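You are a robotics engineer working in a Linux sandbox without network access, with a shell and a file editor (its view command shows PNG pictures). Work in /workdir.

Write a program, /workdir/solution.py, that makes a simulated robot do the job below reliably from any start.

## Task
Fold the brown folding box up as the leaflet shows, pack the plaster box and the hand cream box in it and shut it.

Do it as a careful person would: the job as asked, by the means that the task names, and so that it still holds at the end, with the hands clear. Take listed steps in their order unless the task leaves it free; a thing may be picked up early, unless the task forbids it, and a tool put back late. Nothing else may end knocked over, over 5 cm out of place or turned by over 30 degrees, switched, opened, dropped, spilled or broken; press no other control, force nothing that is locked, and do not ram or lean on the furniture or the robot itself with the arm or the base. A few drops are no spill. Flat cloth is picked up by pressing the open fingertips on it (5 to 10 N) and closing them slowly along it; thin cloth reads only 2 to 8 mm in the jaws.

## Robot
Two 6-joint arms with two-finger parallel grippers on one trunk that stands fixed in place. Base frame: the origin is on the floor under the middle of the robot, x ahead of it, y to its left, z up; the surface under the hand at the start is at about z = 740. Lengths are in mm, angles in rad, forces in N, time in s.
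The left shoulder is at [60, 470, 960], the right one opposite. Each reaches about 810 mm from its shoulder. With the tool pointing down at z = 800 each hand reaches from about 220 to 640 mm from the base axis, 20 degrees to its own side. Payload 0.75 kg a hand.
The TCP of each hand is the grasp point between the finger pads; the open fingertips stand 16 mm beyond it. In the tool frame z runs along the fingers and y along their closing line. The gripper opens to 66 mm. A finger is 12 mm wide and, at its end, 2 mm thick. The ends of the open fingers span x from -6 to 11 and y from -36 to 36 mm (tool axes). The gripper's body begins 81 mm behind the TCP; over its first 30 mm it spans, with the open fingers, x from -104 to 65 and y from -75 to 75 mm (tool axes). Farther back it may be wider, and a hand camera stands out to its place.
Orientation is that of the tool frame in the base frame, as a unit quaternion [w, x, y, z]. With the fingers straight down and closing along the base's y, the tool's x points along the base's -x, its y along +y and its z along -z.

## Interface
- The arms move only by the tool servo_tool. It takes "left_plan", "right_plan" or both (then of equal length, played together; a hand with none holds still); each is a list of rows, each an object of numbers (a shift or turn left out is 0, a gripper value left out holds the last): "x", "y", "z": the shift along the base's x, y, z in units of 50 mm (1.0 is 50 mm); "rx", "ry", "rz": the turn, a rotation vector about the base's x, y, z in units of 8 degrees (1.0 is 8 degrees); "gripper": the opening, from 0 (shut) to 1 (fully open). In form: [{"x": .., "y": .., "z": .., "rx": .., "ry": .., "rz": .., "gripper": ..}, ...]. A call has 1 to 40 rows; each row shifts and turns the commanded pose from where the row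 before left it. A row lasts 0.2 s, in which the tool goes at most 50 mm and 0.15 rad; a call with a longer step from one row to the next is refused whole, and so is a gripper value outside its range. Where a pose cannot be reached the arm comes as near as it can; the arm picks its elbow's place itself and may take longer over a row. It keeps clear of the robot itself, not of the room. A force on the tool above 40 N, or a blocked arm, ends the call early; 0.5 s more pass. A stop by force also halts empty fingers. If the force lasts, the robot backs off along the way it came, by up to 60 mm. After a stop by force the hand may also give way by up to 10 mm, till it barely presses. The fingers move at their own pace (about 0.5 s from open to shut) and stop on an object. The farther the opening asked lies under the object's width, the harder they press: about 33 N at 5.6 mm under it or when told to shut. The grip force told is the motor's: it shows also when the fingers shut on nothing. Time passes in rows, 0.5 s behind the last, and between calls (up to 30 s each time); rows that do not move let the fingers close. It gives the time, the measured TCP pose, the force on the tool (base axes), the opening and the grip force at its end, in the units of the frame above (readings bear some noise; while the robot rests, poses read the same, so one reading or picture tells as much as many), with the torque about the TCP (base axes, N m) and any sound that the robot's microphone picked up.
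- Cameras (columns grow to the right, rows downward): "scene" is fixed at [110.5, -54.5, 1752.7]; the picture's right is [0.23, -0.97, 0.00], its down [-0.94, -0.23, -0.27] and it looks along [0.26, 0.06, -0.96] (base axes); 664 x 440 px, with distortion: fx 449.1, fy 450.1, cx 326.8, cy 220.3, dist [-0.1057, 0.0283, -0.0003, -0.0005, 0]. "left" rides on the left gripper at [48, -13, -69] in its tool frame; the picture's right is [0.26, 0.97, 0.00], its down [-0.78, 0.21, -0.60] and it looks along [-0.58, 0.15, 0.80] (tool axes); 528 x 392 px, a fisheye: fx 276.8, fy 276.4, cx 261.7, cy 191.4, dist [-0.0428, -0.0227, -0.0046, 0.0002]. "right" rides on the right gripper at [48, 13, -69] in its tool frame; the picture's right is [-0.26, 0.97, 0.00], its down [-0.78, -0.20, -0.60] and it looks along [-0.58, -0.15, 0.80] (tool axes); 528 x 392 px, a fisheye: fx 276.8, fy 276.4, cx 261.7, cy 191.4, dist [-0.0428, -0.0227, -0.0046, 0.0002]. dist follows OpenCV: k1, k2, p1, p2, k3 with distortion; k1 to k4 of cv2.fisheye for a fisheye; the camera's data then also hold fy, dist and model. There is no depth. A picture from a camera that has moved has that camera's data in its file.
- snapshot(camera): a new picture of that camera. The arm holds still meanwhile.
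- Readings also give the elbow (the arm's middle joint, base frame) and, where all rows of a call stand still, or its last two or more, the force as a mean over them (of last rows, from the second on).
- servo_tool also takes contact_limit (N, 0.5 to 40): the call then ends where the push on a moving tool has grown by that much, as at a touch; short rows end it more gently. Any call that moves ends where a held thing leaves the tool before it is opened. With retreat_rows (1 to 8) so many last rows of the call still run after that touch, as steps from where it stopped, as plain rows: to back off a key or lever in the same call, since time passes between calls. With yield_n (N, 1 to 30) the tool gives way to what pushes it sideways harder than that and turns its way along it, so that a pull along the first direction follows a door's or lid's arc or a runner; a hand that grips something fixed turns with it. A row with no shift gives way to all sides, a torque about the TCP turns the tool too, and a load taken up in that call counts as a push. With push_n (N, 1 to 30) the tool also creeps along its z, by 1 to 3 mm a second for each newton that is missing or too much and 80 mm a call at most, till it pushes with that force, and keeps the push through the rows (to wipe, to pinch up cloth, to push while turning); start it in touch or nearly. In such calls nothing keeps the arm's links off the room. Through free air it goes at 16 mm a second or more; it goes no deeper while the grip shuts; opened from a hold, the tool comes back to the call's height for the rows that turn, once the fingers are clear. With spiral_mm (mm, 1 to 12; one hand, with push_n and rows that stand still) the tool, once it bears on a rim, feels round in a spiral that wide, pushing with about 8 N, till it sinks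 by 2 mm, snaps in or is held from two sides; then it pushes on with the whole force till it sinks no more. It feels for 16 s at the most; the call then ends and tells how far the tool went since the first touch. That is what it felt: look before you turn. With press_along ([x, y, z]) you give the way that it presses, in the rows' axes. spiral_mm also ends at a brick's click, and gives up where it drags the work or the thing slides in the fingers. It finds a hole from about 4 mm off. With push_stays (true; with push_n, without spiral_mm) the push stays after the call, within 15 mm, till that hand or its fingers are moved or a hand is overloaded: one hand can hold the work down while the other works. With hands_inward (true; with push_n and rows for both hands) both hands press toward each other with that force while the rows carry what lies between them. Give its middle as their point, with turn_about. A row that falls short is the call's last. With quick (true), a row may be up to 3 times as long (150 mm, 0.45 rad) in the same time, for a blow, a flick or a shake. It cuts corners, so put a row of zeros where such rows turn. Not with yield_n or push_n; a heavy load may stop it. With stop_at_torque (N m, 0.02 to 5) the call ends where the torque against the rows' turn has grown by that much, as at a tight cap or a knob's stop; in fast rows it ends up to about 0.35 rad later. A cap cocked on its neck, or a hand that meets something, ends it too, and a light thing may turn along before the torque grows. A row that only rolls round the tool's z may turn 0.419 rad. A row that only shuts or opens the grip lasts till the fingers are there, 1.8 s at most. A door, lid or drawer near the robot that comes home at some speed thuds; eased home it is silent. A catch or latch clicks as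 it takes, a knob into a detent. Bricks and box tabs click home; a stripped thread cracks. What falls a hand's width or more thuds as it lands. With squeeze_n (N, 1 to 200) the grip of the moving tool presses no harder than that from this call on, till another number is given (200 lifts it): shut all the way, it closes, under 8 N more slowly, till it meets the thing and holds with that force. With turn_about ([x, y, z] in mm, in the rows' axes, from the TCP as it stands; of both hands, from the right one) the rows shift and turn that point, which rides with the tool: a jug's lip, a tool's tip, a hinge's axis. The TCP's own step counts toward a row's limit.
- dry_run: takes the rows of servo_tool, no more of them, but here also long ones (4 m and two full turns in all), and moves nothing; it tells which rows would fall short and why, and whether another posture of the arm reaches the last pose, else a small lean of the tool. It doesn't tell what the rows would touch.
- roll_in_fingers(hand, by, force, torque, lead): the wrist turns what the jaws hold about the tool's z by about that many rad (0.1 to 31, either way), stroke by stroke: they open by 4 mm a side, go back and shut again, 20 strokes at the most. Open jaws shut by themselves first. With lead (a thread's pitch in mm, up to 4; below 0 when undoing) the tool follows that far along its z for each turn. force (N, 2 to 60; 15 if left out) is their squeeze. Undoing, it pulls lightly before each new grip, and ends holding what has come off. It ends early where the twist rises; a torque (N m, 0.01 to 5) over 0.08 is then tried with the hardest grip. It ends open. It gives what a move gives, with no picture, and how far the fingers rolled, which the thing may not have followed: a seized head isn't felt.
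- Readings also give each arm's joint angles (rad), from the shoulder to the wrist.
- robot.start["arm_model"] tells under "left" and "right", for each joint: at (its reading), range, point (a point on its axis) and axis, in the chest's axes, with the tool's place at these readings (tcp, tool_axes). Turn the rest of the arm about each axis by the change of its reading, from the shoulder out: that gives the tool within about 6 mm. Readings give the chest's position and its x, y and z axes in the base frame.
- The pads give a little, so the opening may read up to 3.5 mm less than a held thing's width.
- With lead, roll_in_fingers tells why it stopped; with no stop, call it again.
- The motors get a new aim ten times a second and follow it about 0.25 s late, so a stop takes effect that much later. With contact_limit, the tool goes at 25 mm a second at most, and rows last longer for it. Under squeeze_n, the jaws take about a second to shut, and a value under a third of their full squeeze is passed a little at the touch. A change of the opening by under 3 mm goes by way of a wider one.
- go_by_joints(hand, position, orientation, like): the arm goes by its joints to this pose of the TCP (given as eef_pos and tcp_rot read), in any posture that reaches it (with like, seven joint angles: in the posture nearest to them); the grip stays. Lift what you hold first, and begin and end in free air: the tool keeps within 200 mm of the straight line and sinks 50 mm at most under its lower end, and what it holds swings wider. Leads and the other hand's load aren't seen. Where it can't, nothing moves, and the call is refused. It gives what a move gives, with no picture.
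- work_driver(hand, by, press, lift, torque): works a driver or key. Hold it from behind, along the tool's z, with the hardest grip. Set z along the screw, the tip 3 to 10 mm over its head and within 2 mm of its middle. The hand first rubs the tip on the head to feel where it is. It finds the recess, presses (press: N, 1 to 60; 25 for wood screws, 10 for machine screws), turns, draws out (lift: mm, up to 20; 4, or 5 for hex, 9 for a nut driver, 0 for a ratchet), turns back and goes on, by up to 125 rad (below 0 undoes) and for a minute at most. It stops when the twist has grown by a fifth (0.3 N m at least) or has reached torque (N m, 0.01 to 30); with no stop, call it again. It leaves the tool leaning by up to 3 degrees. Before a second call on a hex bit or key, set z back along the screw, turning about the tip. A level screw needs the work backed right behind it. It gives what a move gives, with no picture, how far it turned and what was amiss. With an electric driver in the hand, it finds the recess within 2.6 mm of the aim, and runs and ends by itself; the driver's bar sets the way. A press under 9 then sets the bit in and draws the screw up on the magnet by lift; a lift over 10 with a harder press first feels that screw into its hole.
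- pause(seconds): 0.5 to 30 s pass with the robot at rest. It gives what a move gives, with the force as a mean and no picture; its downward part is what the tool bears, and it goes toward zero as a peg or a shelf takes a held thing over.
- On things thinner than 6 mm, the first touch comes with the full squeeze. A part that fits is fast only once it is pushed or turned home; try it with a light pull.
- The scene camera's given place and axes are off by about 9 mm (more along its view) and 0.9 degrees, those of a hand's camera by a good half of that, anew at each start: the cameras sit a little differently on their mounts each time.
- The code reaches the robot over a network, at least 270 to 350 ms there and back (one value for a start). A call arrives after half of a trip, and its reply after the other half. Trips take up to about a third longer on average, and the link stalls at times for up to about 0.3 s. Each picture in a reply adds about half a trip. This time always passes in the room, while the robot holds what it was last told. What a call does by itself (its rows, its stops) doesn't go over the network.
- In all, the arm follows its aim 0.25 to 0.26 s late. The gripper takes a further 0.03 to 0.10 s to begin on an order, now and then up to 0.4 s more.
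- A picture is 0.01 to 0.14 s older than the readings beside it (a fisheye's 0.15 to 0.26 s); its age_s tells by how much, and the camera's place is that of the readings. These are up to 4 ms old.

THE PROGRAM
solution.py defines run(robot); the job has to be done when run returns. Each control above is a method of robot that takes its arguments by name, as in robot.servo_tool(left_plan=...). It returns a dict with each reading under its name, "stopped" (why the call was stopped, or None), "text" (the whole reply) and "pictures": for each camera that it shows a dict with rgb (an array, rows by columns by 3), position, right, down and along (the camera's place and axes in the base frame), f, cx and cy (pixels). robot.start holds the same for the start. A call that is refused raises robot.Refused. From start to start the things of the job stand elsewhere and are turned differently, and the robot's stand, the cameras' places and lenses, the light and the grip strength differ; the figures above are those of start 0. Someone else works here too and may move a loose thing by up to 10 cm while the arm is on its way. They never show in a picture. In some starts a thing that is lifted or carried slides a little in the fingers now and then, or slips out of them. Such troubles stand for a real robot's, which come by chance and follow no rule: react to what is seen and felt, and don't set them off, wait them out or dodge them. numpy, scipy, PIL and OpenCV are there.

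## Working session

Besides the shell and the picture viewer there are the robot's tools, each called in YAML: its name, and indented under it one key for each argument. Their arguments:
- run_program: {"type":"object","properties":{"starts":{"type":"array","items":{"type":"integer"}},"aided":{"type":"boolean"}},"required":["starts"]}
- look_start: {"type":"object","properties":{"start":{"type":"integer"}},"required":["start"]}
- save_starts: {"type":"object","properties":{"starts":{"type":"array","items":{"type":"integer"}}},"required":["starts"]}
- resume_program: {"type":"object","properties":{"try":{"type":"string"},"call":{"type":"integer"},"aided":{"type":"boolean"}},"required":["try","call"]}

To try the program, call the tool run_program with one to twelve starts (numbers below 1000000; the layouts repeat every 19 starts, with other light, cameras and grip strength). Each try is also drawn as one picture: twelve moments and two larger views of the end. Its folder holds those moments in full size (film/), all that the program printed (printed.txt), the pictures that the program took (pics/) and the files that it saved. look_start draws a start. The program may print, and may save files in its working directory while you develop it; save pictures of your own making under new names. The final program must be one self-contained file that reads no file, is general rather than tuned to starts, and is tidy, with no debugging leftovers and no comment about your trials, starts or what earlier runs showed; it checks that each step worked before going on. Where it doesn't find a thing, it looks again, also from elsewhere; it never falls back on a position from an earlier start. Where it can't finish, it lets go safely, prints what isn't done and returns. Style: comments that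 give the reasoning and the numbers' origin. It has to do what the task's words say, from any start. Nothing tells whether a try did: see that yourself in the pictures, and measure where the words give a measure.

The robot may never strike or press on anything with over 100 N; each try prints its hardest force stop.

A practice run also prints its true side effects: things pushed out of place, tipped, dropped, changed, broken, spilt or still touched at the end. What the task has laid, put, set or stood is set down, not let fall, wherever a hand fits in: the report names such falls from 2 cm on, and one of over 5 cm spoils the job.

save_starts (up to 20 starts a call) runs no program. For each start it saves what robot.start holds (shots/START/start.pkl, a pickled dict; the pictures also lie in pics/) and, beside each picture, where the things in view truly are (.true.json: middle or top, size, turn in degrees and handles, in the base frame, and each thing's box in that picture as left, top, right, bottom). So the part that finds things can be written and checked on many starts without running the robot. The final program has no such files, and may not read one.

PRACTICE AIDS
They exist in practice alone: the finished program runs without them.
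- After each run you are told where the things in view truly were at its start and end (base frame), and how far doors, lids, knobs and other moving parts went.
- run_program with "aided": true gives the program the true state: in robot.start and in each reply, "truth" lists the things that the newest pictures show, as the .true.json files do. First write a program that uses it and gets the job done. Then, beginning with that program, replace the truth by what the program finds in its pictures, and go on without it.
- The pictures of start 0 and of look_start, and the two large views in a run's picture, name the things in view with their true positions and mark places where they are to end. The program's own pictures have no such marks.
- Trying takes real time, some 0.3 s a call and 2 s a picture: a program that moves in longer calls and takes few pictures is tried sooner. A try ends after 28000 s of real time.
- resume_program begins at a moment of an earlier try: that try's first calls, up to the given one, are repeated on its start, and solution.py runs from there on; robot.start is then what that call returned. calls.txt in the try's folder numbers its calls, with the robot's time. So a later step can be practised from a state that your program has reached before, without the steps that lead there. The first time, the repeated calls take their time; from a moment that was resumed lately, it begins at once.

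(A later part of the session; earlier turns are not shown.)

```bash
cd /workdir && python3 -c "
import cv2, numpy as np
a=cv2.imread('shots/11/pics/000_scene.png')[0:190,110:390]
b=cv2.imread('shots/6/pics/000_scene.png')[0:190,60:340]
cv2.imwrite('tmp/a.png',np.vstack([cv2.resize(x,None,fx=4,fy=4,interpolation=cv2.INTER_CUBIC) for x in (a,b)]))
"
python3 -c "
import json,pickle,numpy as np
acc={}
for i in range(19):
    T={}
    for c in ['scene','left','right']:
        for t in json.load(open(f'/workdir/shots/{i}/pics/000_{c}.true.json'))['things']: T[t['name']]=t
    b=T['brown folding box']; c=np.array(b['centre']); 
    l=T.get('brown folding box lid');f=T.get('brown folding box inner wall')
    if not l or not f: continue
    d=np.array(l['centre'])-np.array(f['handles'][0]); y=np.arctan2(-d[0],d[1])
    R=np.array([[np.cos(y),np.sin(y),0],[-np.sin(y),np.cos(y),0],[0,0,1]])
    for n,t in T.items():
        if 'pivot' in t:
            acc.setdefault(n,[]).append(np.r_[R@(t['centre']-c),R@(t['pivot']-c),R@t['axis'],R@(t.get('handles',[c])[0]-c),t['now'],t['shut_open']])
np.set_printoptions(precision=1,suppress=True,linewidth=200)
for n,v in acc.items(): print(n[18:].ljust(18),len(v),np.mean(v,0))
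"
```

```text
left back ear      15 [-112.9  102.4    0.  -113.6   73.2    0.     1.    -0.     0.  -102.5  125.2    0.     0.    90.     0. ]
left side          15 [-113.1    0.1    0.   -86.5    0.1    0.     0.     1.     0.     0.     0.     0.     0.    90.     0. ]
back wall          15 [  0.1 103.5   0.    0.1  76.5   0.    1.   -0.    0.    0.    0.    0.    0.   90.    0. ]
left lid wing      15 [-102.2  204.5    0.   -82.1  201.3    0.     0.     1.     0.  -118.9  217.1    0.     0.    90.     0. ]
lid                15 [  0.1 201.4   0.    0.1 129.5   0.    1.   -0.    0.    0.    0.    0.    0.   90.    0. ]
left front ear     15 [-112.9 -102.5    0.  -113.5  -73.1    0.    -1.     0.     0.  -102.3 -125.2    0.     0.    90.     0. ]
inner wall         15 [   0.2 -162.5    0.     0.3 -136.4    0.    -1.     0.     0.     0.1 -180.7    0.     0.    90.     0. ]
front wall         15 [   0.1 -103.3    0.     0.2  -76.6    0.    -1.     0.     0.     0.     0.     0.     0.    90.     0. ]
right back ear     9 [113.1 102.9   0.  113.9  73.3   0.    1.   -0.    0.  108.8 125.6   0.    0.   90.    0. ]
wall top           15 [   0.2 -133.2    0.     0.2 -129.4    0.    -1.     0.     0.     0.     0.     0.     0.    90.     0. ]
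right side         11 [113.1   0.1   0.   86.5   0.2   0.   -0.   -1.    0.    0.    0.    0.    0.   90.    0. ]
right lid wing     3 [102.9 204.5   0.   82.6 201.7   0.    0.   -1.    0.  119.5 217.2   0.    0.   90.    0. ]
right front ear    7 [ 113.  -102.5    0.   113.8  -73.3    0.    -1.     0.     0.   108.9 -124.9    0.     0.    90.     0. ]
```

View /workdir/tmp/a.png

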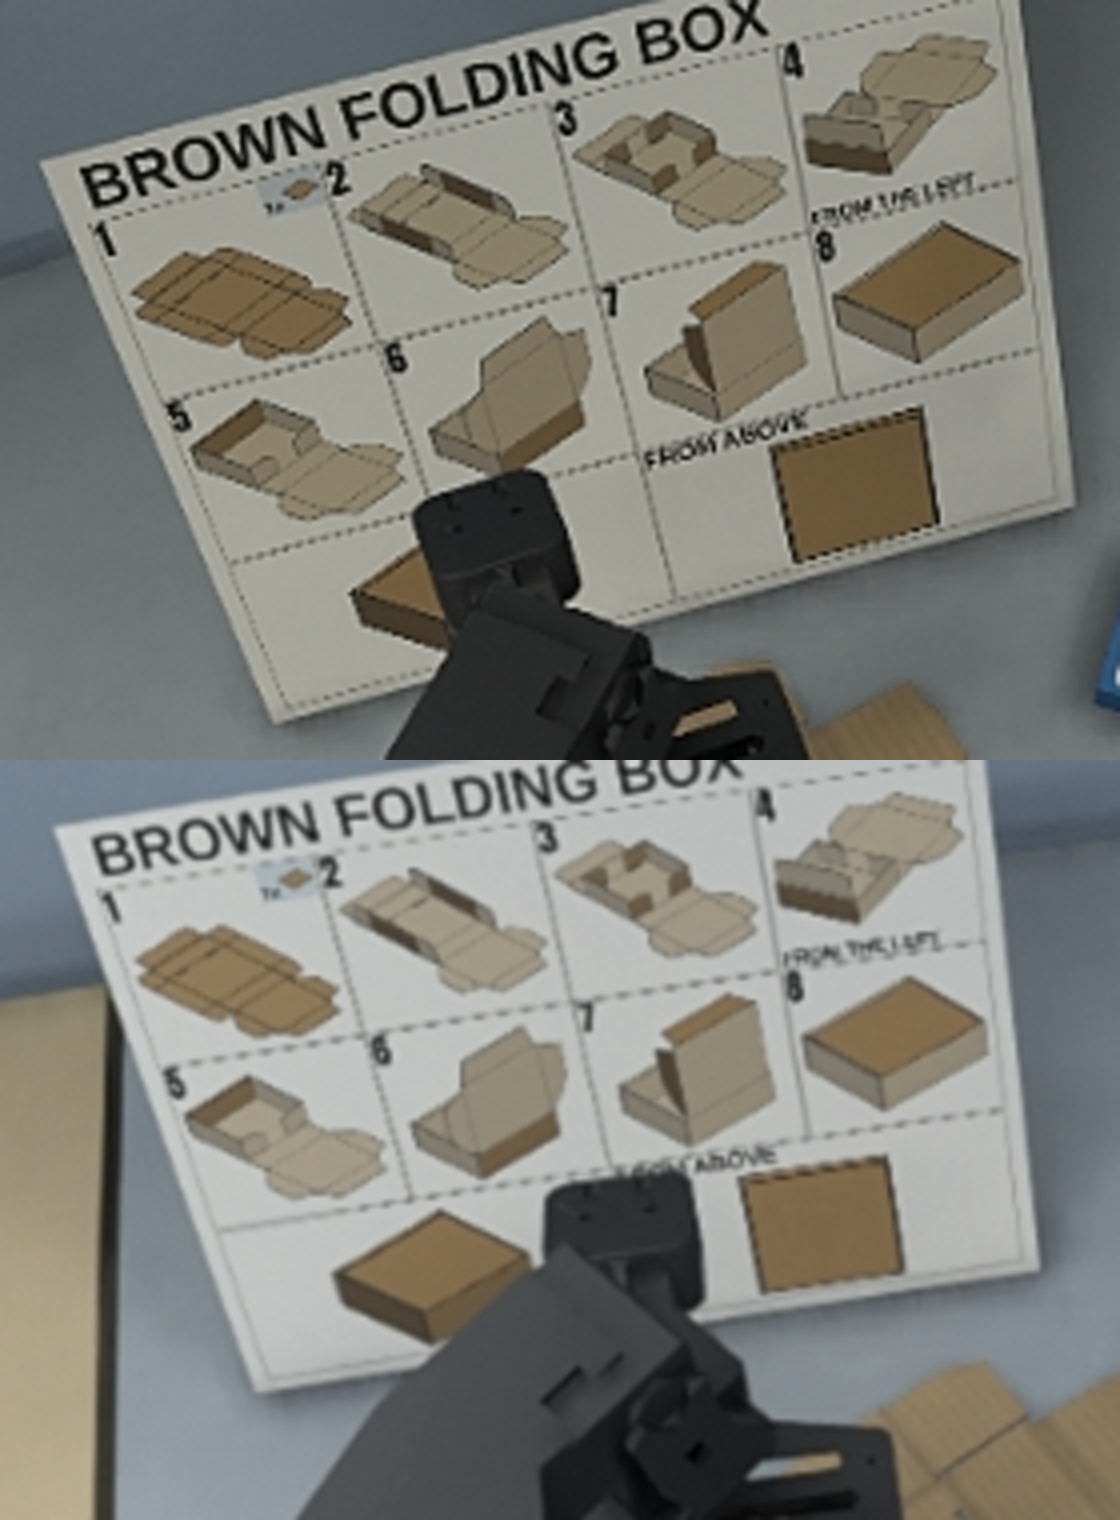

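```bash
cd /workdir && cat > solution.py <<'EOF'
import os, sys, time, pickle
import numpy as np
def run(robot):
    print(os.getcwd(), os.path.exists('/workdir/shots'), [m for m in dir(robot) if not m.startswith('_')])
    print(robot.start.keys())
    t=time.time()
    r=robot.servo_tool(left_plan=[{'x':0.2,'z':0.2}]*4, right_plan=[{'y':-0.5,'gripper':0}]*4)
    print(time.time()-t); print(r['text']); print(r.keys(), r['pictures'].keys())
    for i in range(3):
        t=time.time()
        r=robot.servo_tool(left_plan=[{}]*2)
        print(time.time()-t, r['clock'], r['left_eef_pos'], r['left_tcp_rot'])
    for c in ['left','right','scene']:
        t=time.time()
        r=robot.snapshot(camera=c)
        print(time.time()-t, r.keys()); print(r['text'])
    print(r.get('truth'))
    r=robot.dry_run(left_plan=[{'x':10}])
    print(r)
EOF
```

```text
(no output)
```

run_program:
  starts: [0]
  aided: true

```text
start 0: the program ran to its end; ended at 7 s after 8 calls; force stops 0; side effects: none; picture: runs/002_start0/film.png
truly, at the start (base frame, mm): brown folding box middle [420.0, 70.0, 741.0], turned 11.0 degrees; plaster box middle [569.0, -234.0, 751.0], turned 138.0 degrees; brown folding box inside top [420.0, 72.0, 743.0], turned 11.0 degrees; hand cream box middle [347.0, -199.0, 753.0], turned -101.0 degrees; brown folding box left back ear middle [290.0, 149.0, 741.0], turned to 0.0 degrees (shut 90.0, open 0.0); brown folding box left side middle [309.0, 48.0, 741.0], turned to -0.0 degrees (shut 90.0, open 0.0); brown folding box back wall middle [400.0, 172.0, 741.0], turned to -0.0 degrees (shut 90.0, open 0.0); brown folding box left lid wing middle [280.0, 251.0, 741.0], turned to 0.0 degrees (shut 90.0, open 0.0); brown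 folding box lid middle [381.0, 268.0, 741.0], turned to 0.0 degrees (shut 90.0, open 0.0); brown folding box left front ear middle [329.0, -52.0, 741.0], turned to -0.0 degrees (shut 90.0, open 0.0); brown folding box inner wall middle [452.0, -89.0, 741.0], turned to -0.0 degrees (shut 90.0, open 0.0); brown folding box front wall middle [440.0, -31.0, 741.0], turned to -0.0 degrees (shut 90.0, open 0.0); brown folding box right back ear middle [511.0, 193.0, 741.0], turned to 0.0 degrees (shut 90.0, open 0.0); brown folding box wall top middle [446.0, -60.0, 741.0], turned to -0.0 degrees (shut 90.0, open 0.0); brown folding box right side middle [531.0, 92.0, 741.0], turned to -0.0 degrees (shut 90.0, open 0.0); yellow-taped parcel middle [338.0, -435.0, 761.0], turned -93.0 degrees
truly, at the end (base frame, mm): brown folding box middle [420.0, 70.0, 741.0], turned 11.0 degrees; plaster box middle [569.0, -234.0, 751.0], turned 138.0 degrees; brown folding box inside top [420.0, 72.0, 743.0], turned 11.0 degrees; hand cream box middle [347.0, -199.0, 753.0], turned -101.0 degrees; yellow-taped parcel middle [338.0, -435.0, 761.0], turned -93.0 degrees; brown folding box back wall middle [400.0, 172.0, 741.0], turned to -0.0 degrees (shut 90.0, open 0.0); brown folding box left side middle [309.0, 48.0, 741.0], turned to -0.0 degrees (shut 90.0, open 0.0); orange-taped parcel middle [338.0, -528.0, 766.0], turned -87.0 degrees; brown folding box left back ear middle [290.0, 149.0, 741.0], turned to 0.0 degrees (shut 90.0, open 0.0); brown folding box right side middle [531.0, 92.0, 741.0], turned to -0.0 degrees (shut 90.0, open 0.0); brown folding box lid middle [381.0, 268.0, 741.0], turned to 0.0 degrees (shut 90.0, open 0.0); brown folding box right back ear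 middle [511.0, 193.0, 741.0], turned to 0.0 degrees (shut 90.0, open 0.0); brown folding box front wall middle [440.0, -31.0, 741.0], turned to -0.0 degrees (shut 90.0, open 0.0); brown folding box left lid wing middle [280.0, 251.0, 741.0], turned to 0.0 degrees (shut 90.0, open 0.0); brown folding box left front ear middle [329.0, -52.0, 741.0], turned to -0.0 degrees (shut 90.0, open 0.0); brown folding box wall top middle [446.0, -60.0, 741.0], turned to -0.0 degrees (shut 90.0, open 0.0)
truly, parts that move: brown folding box left back ear turns from 90 (shut) to 0 (open) degrees: 0 at the start, 0 to 0 on the way, 0 at the end; brown folding box left side turns from 90 (shut) to 0 (open) degrees: -0 at the start, -0 to -0 on the way, -0 at the end; brown folding box back wall turns from 90 (shut) to 0 (open) degrees: -0 at the start, -0 to -0 on the way, -0 at the end; brown folding box left lid wing turns from 90 (shut) to 0 (open) degrees: 0 at the start, 0 to 0 on the way, 0 at the end; brown folding box lid turns from 90 (shut) to 0 (open) degrees: 0 at the start, 0 to 0 on the way, 0 at the end; brown folding box left front ear turns from 90 (shut) to 0 (open) degrees: -0 at the start, -0 to -0 on the way, -0 at the end; brown folding box inner wall turns from 90 (shut) to 0 (open) degrees: -0 at the start, -0 to -0 on the way, -0 at the end; brown folding box front wall turns from 90 (shut) to 0 (open) degrees: -0 at the start, -0 to -0 on the way, -0 at the end
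x', 'centre': [347.0, -199.0, 753.0], 'size': [118.0, 34.0, 26.0], 'yaw': -101.0, 'tilt': 0, 'foot_top_z': [740.0, 766.0]}, {'name': 'yellow-taped parcel', 'centre': [338.0, -435.0, 761.0], 'size': [54.0, 104.0, 42.0], 'yaw': -93.0, 'tilt': 0, 'foot_top_z': [740.0, 782.0]}, {'name': 'brown folding box back wall', 'centre': [400.0, 172.0, 741.0], 'moves': 'turns', 'axis': [0.98, 0.19, 0.0], 'pivot': [405.0, 145.0, 741.0], 'now': -0.0, 'shut_open': [90.0, 0.0]}, {'name': 'brown folding box left side', 'centre': [309.0, 48.0, 741.0], 'moves': 'turns', 'axis': [-0.19, 0.98, 0.0], 'pivot': [335.0, 54.0, 741.0], 'now': -0.0, 'shut_open': [90.0, 0.0]}, {'name': 'orange-taped parcel', 'centre': [338.0, -528.0, 766.0], 'size': [56.0, 102.0, 53.0], 'yaw': -87.0, 'tilt': 0, 'foot_top_z': [740.0, 793.0]}, {'name': 'brown folding box left back ear', 'centre': [290.0, 149.0, 741.0], 'handles': [[296.0, 173.0, 741.0]], 'moves': 'turns', 'axis': [0.98, 0.19, 0.0], 'pivot': [295.0, 120.0, 741.0], 'now': 0.0, 'shut_open': [90.0, 0.0]}, {'name': 'brown folding box right side', 'centre': [531.0, 92.0, 741.0], 'moves': 'turns', 'axis': [0.19, -0.98, 0.0], 'pivot': [505.0, 87.0, 741.0], 'now': -0.0, 'shut_open': [90.0, 0.0]}, {'name': 'brown folding box lid', 'centre': [381.0, 268.0, 741.0], 'moves': 'turns', 'axis': [0.98, 0.19, 0.0], 'pivot': [395.0, 197.0, 741.0], 'now': 0.0, 'shut_open': [90.0, 0.0]}, {'name': 'brown folding box right back ear', 'centre': [511.0, 193.0, 741.0], 'handles': [[503.0, 214.0, 741.0]], 'moves': 'turns', 'axis': [0.98, 0.19, 0.0], 'pivot': [518.0, 164.0, 741.0], 'now': 0.0, 'shut_open': [90.0, 0.0]}, {'name': 'brown folding box front wall', 'centre': [440.0, -31.0, 741.0], 'moves': 'turns', 'axis': [-0.98, -0.19, 0.0], 'pivot': [435.0, -5.0, 741.0], 'now': -0.0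, 'shut_open': [90.0, 0.0]}, {'name': 'brown folding box left lid wing', 'centre': [280.0, 251.0, 741.0], 'handles': [[262.0, 260.0, 741.0]], 'moves': 'turns', 'axis': [-0.19, 0.98, 0.0], 'pivot': [301.0, 252.0, 741.0], 'now': 0.0, 'shut_open': [90.0, 0.0]}, {'name': 'brown folding box left front ear', 'centre': [329.0, -52.0, 741.0], 'handles': [[344.0, -72.0, 741.0]], 'moves': 'turns', 'axis': [-0.98, -0.19, 0.0], 'pivot': [323.0, -24.0, 741.0], 'now': -0.0, 'shut_open': [90.0, 0.0]}, {'name': 'brown folding box wall top', 'centre': [446.0, -60.0, 741.0], 'moves': 'turns', 'axis': [-0.98, -0.19, 0.0], 'pivot': [445.0, -57.0, 741.0], 'now': -0.0, 'shut_open': [90.0, 0.0]}], 'pictures': {}}
```

```bash
cd /workdir && ls -R runs/002_start0 | head -50; cut -c1-600 runs/002_start0/printed.txt; cat runs/002_start0/calls.txt
```

```text
runs/002_start0:
calls.txt
film
film.png
pics
printed.txt
solution.py

runs/002_start0/film:
00_0s.png
01_0s.png
02_5s.png
03_5s.png
04_5s.png
05_5s.png
06_6s.png
07_6s.png
08_6s.png
09_6s.png
10_7s.png
11_7s.png

runs/002_start0/pics:
000_left.json
000_left.png
000_right.json
000_right.png
000_scene.json
000_scene.png
006_left.json
006_left.png
007_right.json
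007_right.png
008_scene.json
008_scene.png
/workdir/runs/002_start0 True ['Refused', 'start']
dict_keys(['stopped', 'text', 'clock', 'left_eef_pos', 'left_tcp_rot', 'left_contact_force', 'left_ft_torque', 'left_width', 'left_gripper_force', 'left_joint angles', 'left_elbow', 'right_eef_pos', 'right_tcp_rot', 'right_contact_force', 'right_ft_torque', 'right_width', 'right_gripper_force', 'right_joint angles', 'right_elbow', 'chest position', 'chest axes', 'truth', 'pictures', 'arm_model'])
0.6354296207427979
clock: 1.5
left_eef_pos: [375.3, 108.0, 1051.1]
left_tcp_rot: [-0.003, 0.0, 1.0, 0.003]
left_contact_force: [-2.7, 3.4, -3.0]
left_ft_torque: [-0.08, -0.02, 0.03]
left_width: 66.1
left_gripper_force: 0.0
left_joint angles: [0.853, 0.454, 0.0, 0.958, 0.002, 1.737, 0.852]
left_elbow: [182.1, 330.3, 1200.1]
right_eef_pos: [385.2, -325.4, 1016.7]
right_tcp_rot: [-0.012, -0.002, 1.0, -0.005]
right_contact_force: [3.4, 1.5, 0.8]
right_ft_torque: [-0.03, 0.07, 0.0]
right_width: 0.0
right_gripper_force: 25.3
right_joint angles: [0.417, 0.016, 0.0, 1.698, 0.002, 1.456, 0.412]
right_elbow: [117.5, -443.7, 1259.6]
left joints allow a turn about the tool's z of: [3.84, -2.094]
right joints allow a turn about the tool's z of: [2.618, -3.316]
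chest position: [0.2, 0.1, 960.2]
chest axes: [[1.0, 0.0, 0.0], [0.0, 1.0, 0.0], [0.0, 0.0, 1.0]]
dict_keys(['stopped', 'text', 'clock', 'left_eef_pos', 'left_tcp_rot', 'left_contact_force', 'left_ft_torque', 'left_width', 'left_gripper_force', 'left_joint angles', 'left_elbow', 'right_eef_pos', 'right_tcp_rot', 'right_contact_force', 'right_ft_torque', 'right_width', 'right_gripper_force', 'right_joint angles', 'right_elbow', "left joints allow a turn about the tool's z of", "right joints allow a turn about the tool's z of", 'chest position', 'chest axes', 'truth', 'pictures']) dict_keys([])
0.4425466060638428 2.7 [375.9, 107.8, 1051.6] [-0.003, 0.0, 1.0, 0.002]
0.46010780334472656 4.0 [376.1, 107.8, 1051.7] [-0.003, 0.0, 1.0, 0.002]
0.4513063430786133 5.2 [376.2, 107.8, 1051.8] [-0.003, 0.0, 1.0, 0.002]
1.0065298080444336 dict_keys(['stopped', 'text', 'taken', 'truth', 'pictures'])
taken
0.7525849342346191 dict_keys(['stopped', 'text', 'taken', 'truth', 'pictures'])
taken
0.6861138343811035 dict_keys(['stopped', 'text', 'taken', 'truth', 'pictures'])
taken
[{'name': 'brown folding box', 'centre': [420.0, 70.0, 741.0], 'size': [173.0, 153.0, 3.0], 'yaw': 11.0, 'tilt': 0, 'foot_top_z': [740.0, 743.0]}, {'name': 'plaster box', 'centre': [569.0, -234.0, 751.0], 'size': [88.0, 52.0, 22.0], 'yaw': 138.0, 'tilt': 0, 'foot_top_z': [740.0, 762.0]}, {'name': 'brown folding box inside', 'top': [420.0, 72.0, 743.0], 'size': [146.0, 116.0], 'yaw': 11.0}, {'name': 'hand cream box', 'centre': [347.0, -199.0, 753.0], 'size': [118.0, 34.0, 26.0], 'yaw': -101.0, 'tilt': 0, 'foot_top_z': [740.0, 766.0]}, {'name': 'yellow-taped parcel', 'centre': [338.0, -435.0, 76
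{'stopped': None, 'text': 'left hand would fall short: row 1 (row 1: the arm is stretched; short by 431.0 mm and 0.0 rad; no clear posture reaches the last pose from here)', 'left hand would fall short': 'row 1 (row 1: the arm is stretched; short by 431.0 mm and 0.0 rad; no clear posture reaches the last pose from here)', 'truth': [{'name': 'brown folding box', 'centre': [420.0, 70.0, 741.0], 'size': [173.0, 153.0, 3.0], 'yaw': 11.0, 'tilt': 0, 'foot_top_z': [740.0, 743.0]}, {'name': 'plaster box', 'centre': [569.0, -234.0, 751.0], 'size': [88.0, 52.0, 22.0], 'yaw': 138.0, 'tilt': 0, 'foot_top
1 1.5 s servo_tool
2 2.7 s servo_tool
3 4.0 s servo_tool
4 5.2 s servo_tool
5 5.5 s snapshot
6 6.0 s snapshot
7 6.4 s snapshot
8 6.9 s dry_run
```

View /workdir/runs/002_start0/film.png

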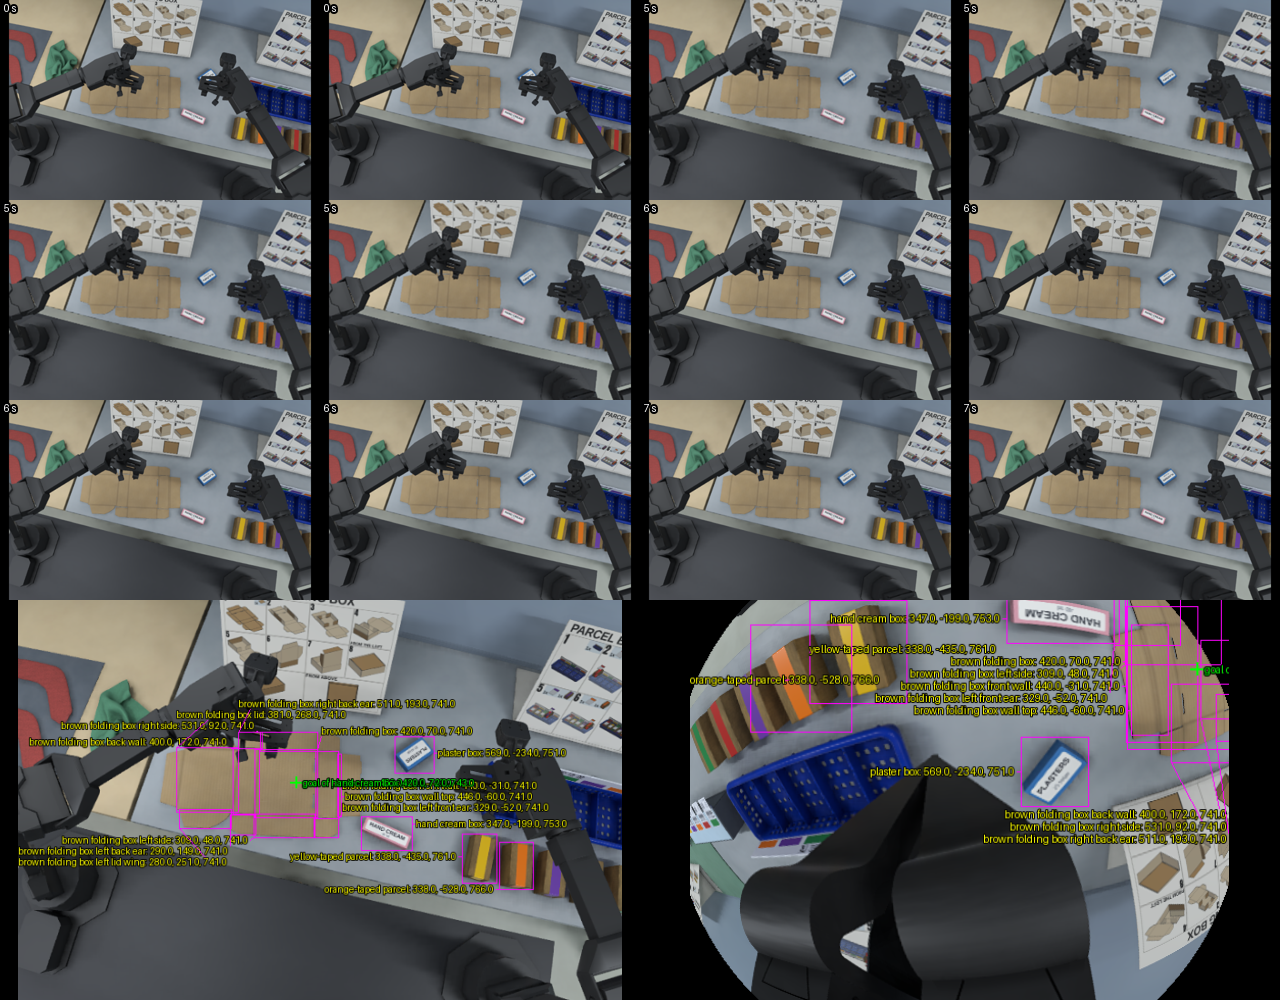

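```bash
mkdir -p /workdir/dev && cd /workdir && cat > dev/base0.py <<'EOF'
import numpy as np, cv2, pickle, time, json
from scipy.spatial.transform import Rotation as Rot
np.set_printoptions(precision=1,suppress=True,linewidth=200)
def rv(v): return Rot.from_rotvec(v).as_matrix()
def logR(R): return Rot.from_matrix(R).as_rotvec()
def Rx(d): return rv([np.radians(d),0,0])
def Ry(d): return rv([0,np.radians(d),0])
def Rz(d): return rv([0,0,np.radians(d)])
DOWN=np.diag([-1.,1,-1])
def q2R(q): return Rot.from_quat([q[1],q[2],q[3],q[0]]).as_matrix()
H=('left','right')
class Bot:
    def __init__(s,robot):
        s.r=robot; s.last=robot.start; s.log=[]; s.out=open('log.txt','w')
        if 'left_eef_pos' not in s.last: s.last=robot.pause(seconds=0.5)
        s.cmd={h:s.pose(h) for h in H}
    def p(s,*a): print(*a,file=s.out,flush=True)
    def pose(s,h): return np.array(s.last[h+'_eef_pos'],float), q2R(s.last[h+'_tcp_rot'])
    def force(s,h): return np.array(s.last[h+'_contact_force'])
    def move(s,left=None,right=None,step=30,turn=0.14,**kw):
        plans={}
        for h,path in (('left',left),('right',right)):
            if path is None: continue
            if isinstance(path,tuple): path=[path]
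            p,R=s.cmd[h]; rows=[]
            for w in path:
                p1=p if w[0] is None else np.array(w[0],float); R1=R if w[1] is None else w[1]
                d=p1-p; v=logR(R1@R.T)
                n=max(1,int(np.ceil(max(np.linalg.norm(d)/step,np.linalg.norm(v)/turn))))
                row=dict(zip(('x','y','z','rx','ry','rz'),map(float,np.r_[d/n/50,np.degrees(v)/n/8])))
                if len(w)>2 and w[2] is not None: row['gripper']=float(w[2])
                rows+=[row]*n; p,R=p1,R1
            plans[h]=rows; s.cmd[h]=(p,R)
        n=max(map(len,plans.values()))
        for h in plans: plans[h]+=[{}]*(n-len(plans[h]))
        for i in range(0,n,40):
            s.last=s.r.servo_tool(**{h+'_plan':v[i:i+40] for h,v in plans.items()},**kw)
            if s.last['stopped']:
                s.p('STOP',s.last['stopped'])
                for h in plans: s.cmd[h]=s.pose(h)
                return False
        return True
    def snap(s,c,tag=''):
        r=s.r.snapshot(camera=c)
        s.log.append(dict(cam=c,tag=tag,pic=r['pictures'][c],truth=r.get('truth'),read={k:v for k,v in s.last.items() if k not in('pictures','truth')},cmd=dict(s.cmd)))
        s.truth={t['name'].replace('brown folding ',''):t for t in r.get('truth') or []}
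        return r['pictures'][c]
    def angles(s): return {k[4:]:t['now'] for k,t in s.truth.items() if 'now' in t and abs(t['now'])>0.4}
    def save(s): pickle.dump(s.log,open('log.pkl','wb'))
def camR(c): return np.array([c['right'],c['down'],c['along']],float).T
def project(c,P,pos=None,R=None):
    pos=c['position'] if pos is None else pos; R=camR(c) if R is None else R
    q=(np.asarray(P,float)-pos)@R; k=c['dist']
    if c['model']=='fisheye':
        r=np.hypot(q[...,0],q[...,1])+1e-9; t=np.arctan2(r,q[...,2]); t=np.minimum(t,1.4); t2=t*t
        td=t*(1+t2*(k[0]+t2*(k[1]+t2*(k[2]+t2*k[3])))); x=q[...,0]*td/r; y=q[...,1]*td/r
    else:
        a=q[...,0]/q[...,2]; b=q[...,1]/q[...,2]; r2=a*a+b*b; g=1+r2*(k[0]+r2*(k[1]+r2*k[4]))
        x=a*g+2*k[2]*a*b+k[3]*(r2+2*a*a); y=b*g+k[2]*(r2+2*b*b)+2*k[3]*a*b
    return np.stack([c['cx']+c['f']*x,c['cy']+c['fy']*y],-1)
def sheet(ims,cols,path,scale=1):
    h=max(i.shape[0] for i in ims); w=max(i.shape[1] for i in ims)
    rows=-(-len(ims)//cols); S=np.zeros((rows*h,cols*w,3),np.uint8)
    for k,i in enumerate(ims): S[k//cols*h:k//cols*h+i.shape[0],k%cols*w:k%cols*w+i.shape[1]]=i
    if scale!=1: S=cv2.resize(S,None,fx=scale,fy=scale,interpolation=cv2.INTER_AREA if scale<1 else cv2.INTER_CUBIC)
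    cv2.imwrite(path,S[...,::-1])
EOF
cat > solution.py <<'EOF'
import sys; sys.path.insert(0,'/workdir/dev')
from base0 import *
def run(robot):
    b=Bot(robot)
    b.move(left=([300,480,1000],DOWN),right=([330,-400,1000],DOWN)); b.snap('scene')
    T=Ry(35)@DOWN
    for p in ([400,280,950],[400,130,980],[400,-20,950],[400,330,840],[300,260,840],[320,120,840],[340,-30,840],[430,-70,840],[430,60,840],[500,180,840],[400,200,840]):
        b.move(left=(p,T)); b.snap('left'); b.p(p,b.pose('left')[0])
    b.move(left=([300,480,1000],DOWN))
    # look at the right hand's fingers
    b.move(right=([400,0,900],DOWN,1))
    L=Rz(-90)@Ry(-45)@DOWN
    b.move(left=([400,130,880],L)); b.p(b.pose('left'),L)
    for yaw,g in ((0,1),(45,1),(90,1),(90,0),(45,0),(0,0)):
        b.move(right=[([400,0,900],Rz(yaw)@DOWN,g)]*3); b.snap('left'); b.snap('right')
    b.snap('scene')
    b.save()
EOF
```

```text
(no output)
```

run_program:
  starts: [9]
  aided: true

```text
start 9: the program ran to its end; ended at 61 s after 46 calls; force stops 0; side effects: none; picture: runs/003_start9/film.png
truly, at the start (base frame, mm): brown folding box middle [422.0, 66.0, 741.0], turned 4.0 degrees; plaster box middle [495.0, -320.0, 751.0], turned -171.0 degrees; brown folding box inside top [422.0, 68.0, 743.0], turned 4.0 degrees; hand cream box middle [576.0, -211.0, 753.0], turned 147.0 degrees; brown folding box inner wall middle [432.0, -96.0, 741.0], turned to -0.0 degrees (shut 90.0, open 0.0); brown folding box left side middle [309.0, 59.0, 741.0], turned to -0.0 degrees (shut 90.0, open 0.0); brown folding box left back ear middle [302.0, 161.0, 741.0], turned to 0.0 degrees (shut 90.0, open 0.0); brown folding box wall top middle [430.0, -67.0, 741.0], turned to -0.0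 degrees (shut 90.0, open 0.0); brown folding box back wall middle [415.0, 169.0, 741.0], turned to -0.0 degrees (shut 90.0, open 0.0); brown folding box left front ear middle [316.0, -44.0, 741.0], turned to -0.0 degrees (shut 90.0, open 0.0); brown folding box front wall middle [428.0, -37.0, 741.0], turned to -0.0 degrees (shut 90.0, open 0.0); brown folding box left lid wing middle [307.0, 263.0, 741.0], turned to 0.0 degrees (shut 90.0, open 0.0); yellow-taped parcel middle [388.0, -435.0, 761.0], turned -93.0 degrees; brown folding box lid middle [409.0, 267.0, 741.0], turned to 0.0 degrees (shut 90.0, open 0.0); brown folding box right side middle [535.0, 73.0, 741.0], turned to -0.0 degrees (shut 90.0, open 0.0); brown folding box right back ear middle [528.0, 175.0, 741.0], turned to 0.0 degrees (shut 90.0, open 0.0)
truly, at the end (base frame, mm): brown folding box middle [422.0, 66.0, 741.0], turned 4.0 degrees; plaster box middle [495.0, -320.0, 751.0], turned -171.0 degrees; brown folding box inside top [422.0, 68.0, 743.0], turned 4.0 degrees; hand cream box middle [576.0, -211.0, 753.0], turned 147.0 degrees; brown folding box front wall middle [428.0, -37.0, 741.0], turned to -0.0 degrees (shut 90.0, open 0.0); brown folding box wall top middle [430.0, -67.0, 741.0], turned to -0.0 degrees (shut 90.0, open 0.0); brown folding box lid middle [409.0, 267.0, 741.0], turned to 0.0 degrees (shut 90.0, open 0.0); brown folding box left front ear middle [316.0, -44.0, 741.0], turned to -0.0 degrees (shut 90.0, open 0.0); brown folding box left lid wing middle [307.0, 263.0, 741.0], turned to 0.0 degrees (shut 90.0, open 0.0); brown folding box inner wall middle [432.0, -96.0, 741.0], turned to -0.0 degrees (shut 90.0, open 0.0); brown folding box left side middle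 [309.0, 59.0, 741.0], turned to -0.0 degrees (shut 90.0, open 0.0); brown folding box lid flap middle [403.0, 360.0, 741.0], turned to 0.0 degrees (shut 90.0, open 0.0); brown folding box back wall middle [415.0, 169.0, 741.0], turned to -0.0 degrees (shut 90.0, open 0.0); brown folding box right front ear middle [541.0, -29.0, 741.0], turned to -0.0 degrees (shut 90.0, open 0.0); brown folding box left back ear middle [302.0, 161.0, 741.0], turned to 0.0 degrees (shut 90.0, open 0.0); brown folding box right side middle [535.0, 73.0, 741.0], turned to -0.0 degrees (shut 90.0, open 0.0)
truly, parts that move: brown folding box inner wall turns from 90 (shut) to 0 (open) degrees: -0 at the start, -0 to -0 on the way, -0 at the end; brown folding box left side turns from 90 (shut) to 0 (open) degrees: -0 at the start, -0 to -0 on the way, -0 at the end; brown folding box left back ear turns from 90 (shut) to 0 (open) degrees: 0 at the start, 0 to 0 on the way, 0 at the end; brown folding box wall top turns from 90 (shut) to 0 (open) degrees: -0 at the start, -0 to -0 on the way, -0 at the end; brown folding box back wall turns from 90 (shut) to 0 (open) degrees: -0 at the start, -0 to -0 on the way, -0 at the end; brown folding box left front ear turns from 90 (shut) to 0 (open) degrees: -0 at the start, -0 to -0 on the way, -0 at the end; brown folding box front wall turns from 90 (shut) to 0 (open) degrees: -0 at the start, -0 to -0 on the way, -0 at the end; brown folding box left lid wing turns from 90 (shut) to 0 (open) degrees: 0 at the start, 0 to 0 on the way, 0 at the end
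```

```bash
cd /workdir; cat runs/003_start9/log.txt; python3 -c "
import sys; sys.path.insert(0,'dev')
from base0 import *
L=pickle.load(open('runs/003_start9/log.pkl','rb'))
sheet([l['pic']['rgb'] for l in L[:12]],3,'tmp/a.png',0.9)
sheet([l['pic']['rgb'] for l in L[12:24:2]]+[L[13]['pic']['rgb'],L[23]['pic']['rgb'],L[24]['pic']['rgb'][:392,:528]],3,'tmp/b.png')
"
```

```text
[400, 280, 950] [398.6 283.2 955.6]
[400, 130, 980] [400.2 133.5 983.3]
[400, -20, 950] [400.1 116.  978.4]
[400, 330, 840] [395.3 462.9 869.3]
[300, 260, 840] [296.1 398.1 869.5]
[320, 120, 840] [314.9 259.  873.3]
[340, -30, 840] [336.  110.1 870.7]
[430, -70, 840] [402.9  76.6 873.4]
[430, 60, 840] [400.4 205.  856.7]
[500, 180, 840] [471.3 323.6 870.2]
[400, 200, 840] [373.4 347.4 863.2]
(array([371.2, 278.9, 912.2]), array([[-0. ,  1. , -0. ],
       [ 0.7, -0. , -0.7],
       [-0.7, -0. , -0.7]])) [[-0.   1.   0. ]
 [ 0.7  0.  -0.7]
 [-0.7  0.  -0.7]]
```

View /workdir/tmp/a.png

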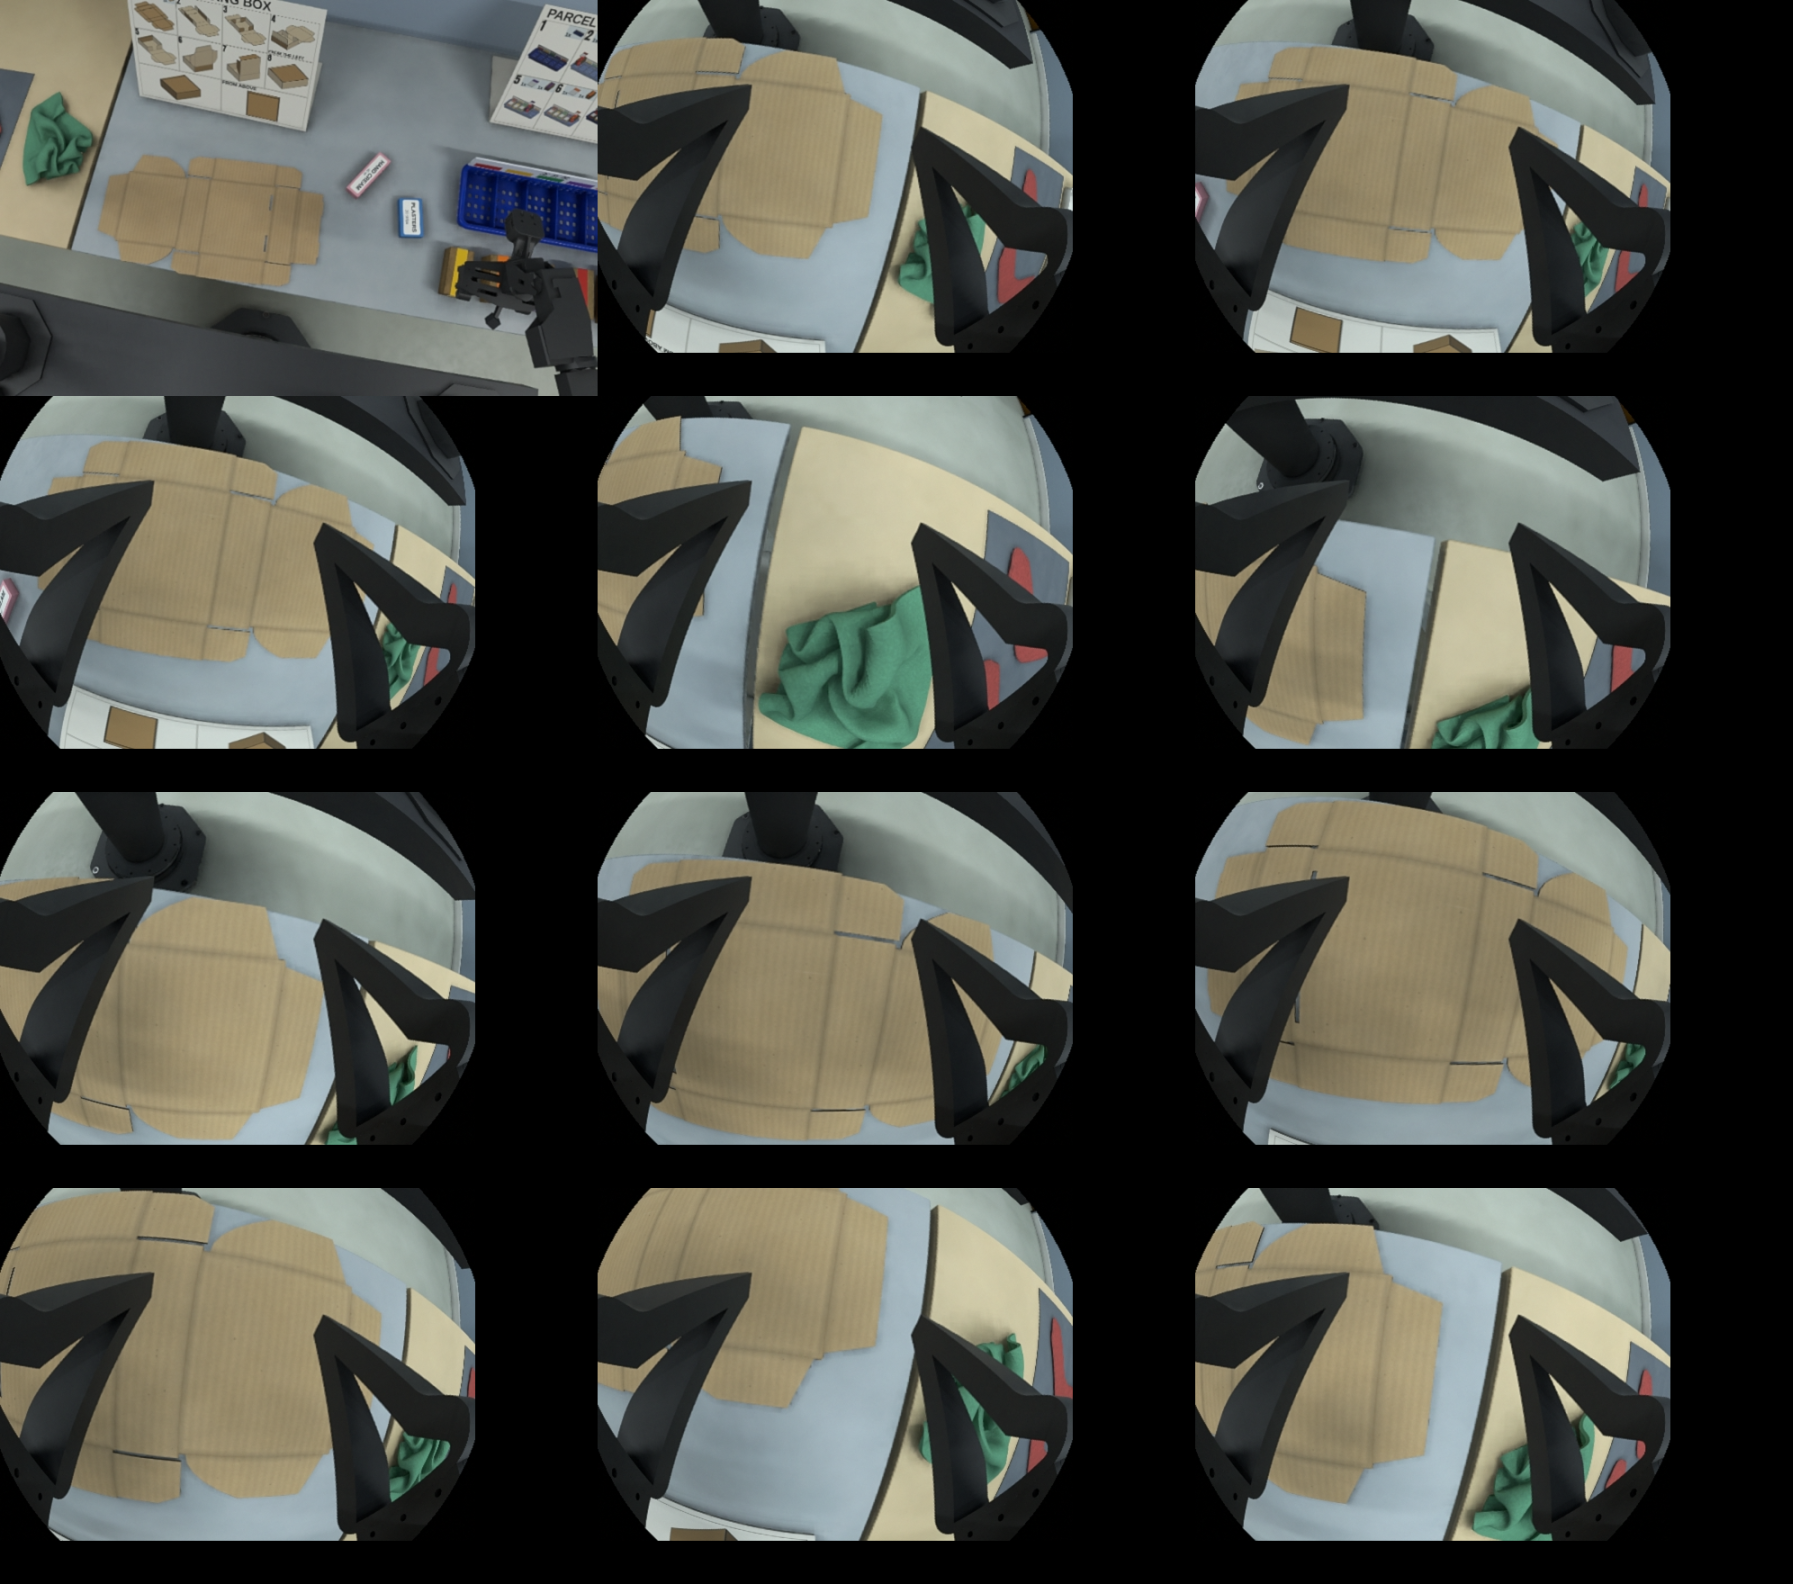

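View /workdir/tmp/b.png

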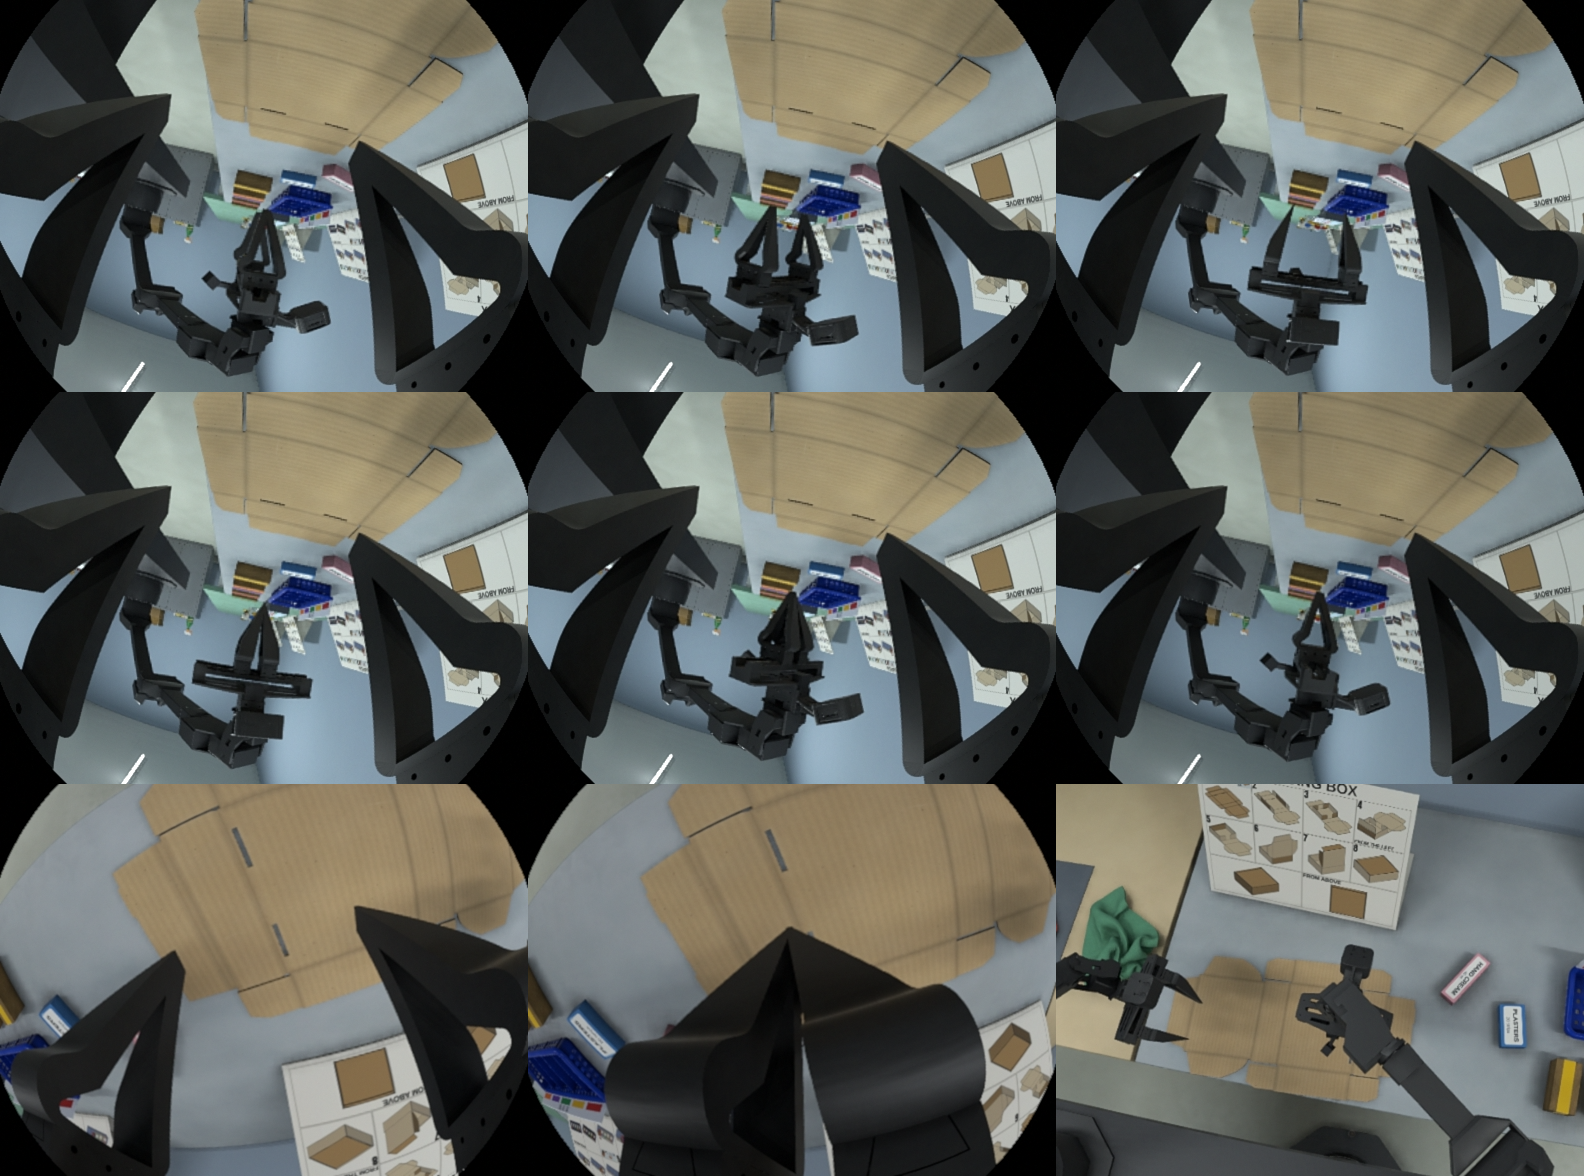

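```bash
cd /workdir && cat > dev/t1.py <<'EOF'
from base0 import *
from scipy.optimize import least_squares
from scipy.ndimage import map_coordinates
L=pickle.load(open('../runs/003_start9/log.pkl','rb'))
def boxpose(truth):
    T={t['name'].replace('brown folding ',''):t for t in truth}
    loc={'box':(0,0),'box lid':(0,201.4),'box inner wall':(0,-162.5),'box left side':(-113,0),'box right side':(113,0),'box back wall':(0,103.3),'box front wall':(0,-103.3),'box left back ear':(-113,102.5),'box left front ear':(-113,-102.5),'box right back ear':(113,102.5),'box right front ear':(113,-102.5),'box left lid wing':(-102.5,204.5)}
    A=np.array([complex(*loc[k]) for k in loc if k in T]);B=np.array([complex(*T[k]['centre'][:2]) for k in loc if k in T])
    r=np.sum((B-B.mean())*np.conj(A-A.mean())); r/=abs(r); t=B.mean()-r*A.mean()
    return np.array([t.real,t.imag,741.5]),Rz(np.degrees(np.angle(r)))
c0,R0=boxpose(L[0]['truth']); print(c0,np.degrees(logR(R0)))
def rect(c,pos=None,R=None,s=3):
    X,Y=np.meshgrid(np.arange(-160,160,1/s),np.arange(-210,340,1/s),indexing='ij')
    P=np.stack([X,Y,X*0+1.5],-1)@R0.T+c0
    uv=project(c,P,pos,R).astype(np.float32)
    return cv2.remap(c['rgb'],uv[...,0],uv[...,1],cv2.INTER_CUBIC)
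def grid(im,s=3):
    for y in range(-200,340,20):
        cv2.putText(im,str(y),((y+210)*s-12,12),0,0.4,(255,255,0))
        for x in range(-140,160,20): cv2.circle(im,((y+210)*s,(x+160)*s),1,(255,0,0),-1)
    for x in range(-140,160,20): cv2.putText(im,str(x),(0,(x+160)*s+4),0,0.4,(255,255,0))
    return im
if __name__=='__main__':
    sheet([grid(rect(L[0]['pic']))],1,'../tmp/a.png')
EOF
cd dev && python3 t1.py
```

```text
[421.8  65.9 741.5] [0.  0.  3.6]
```

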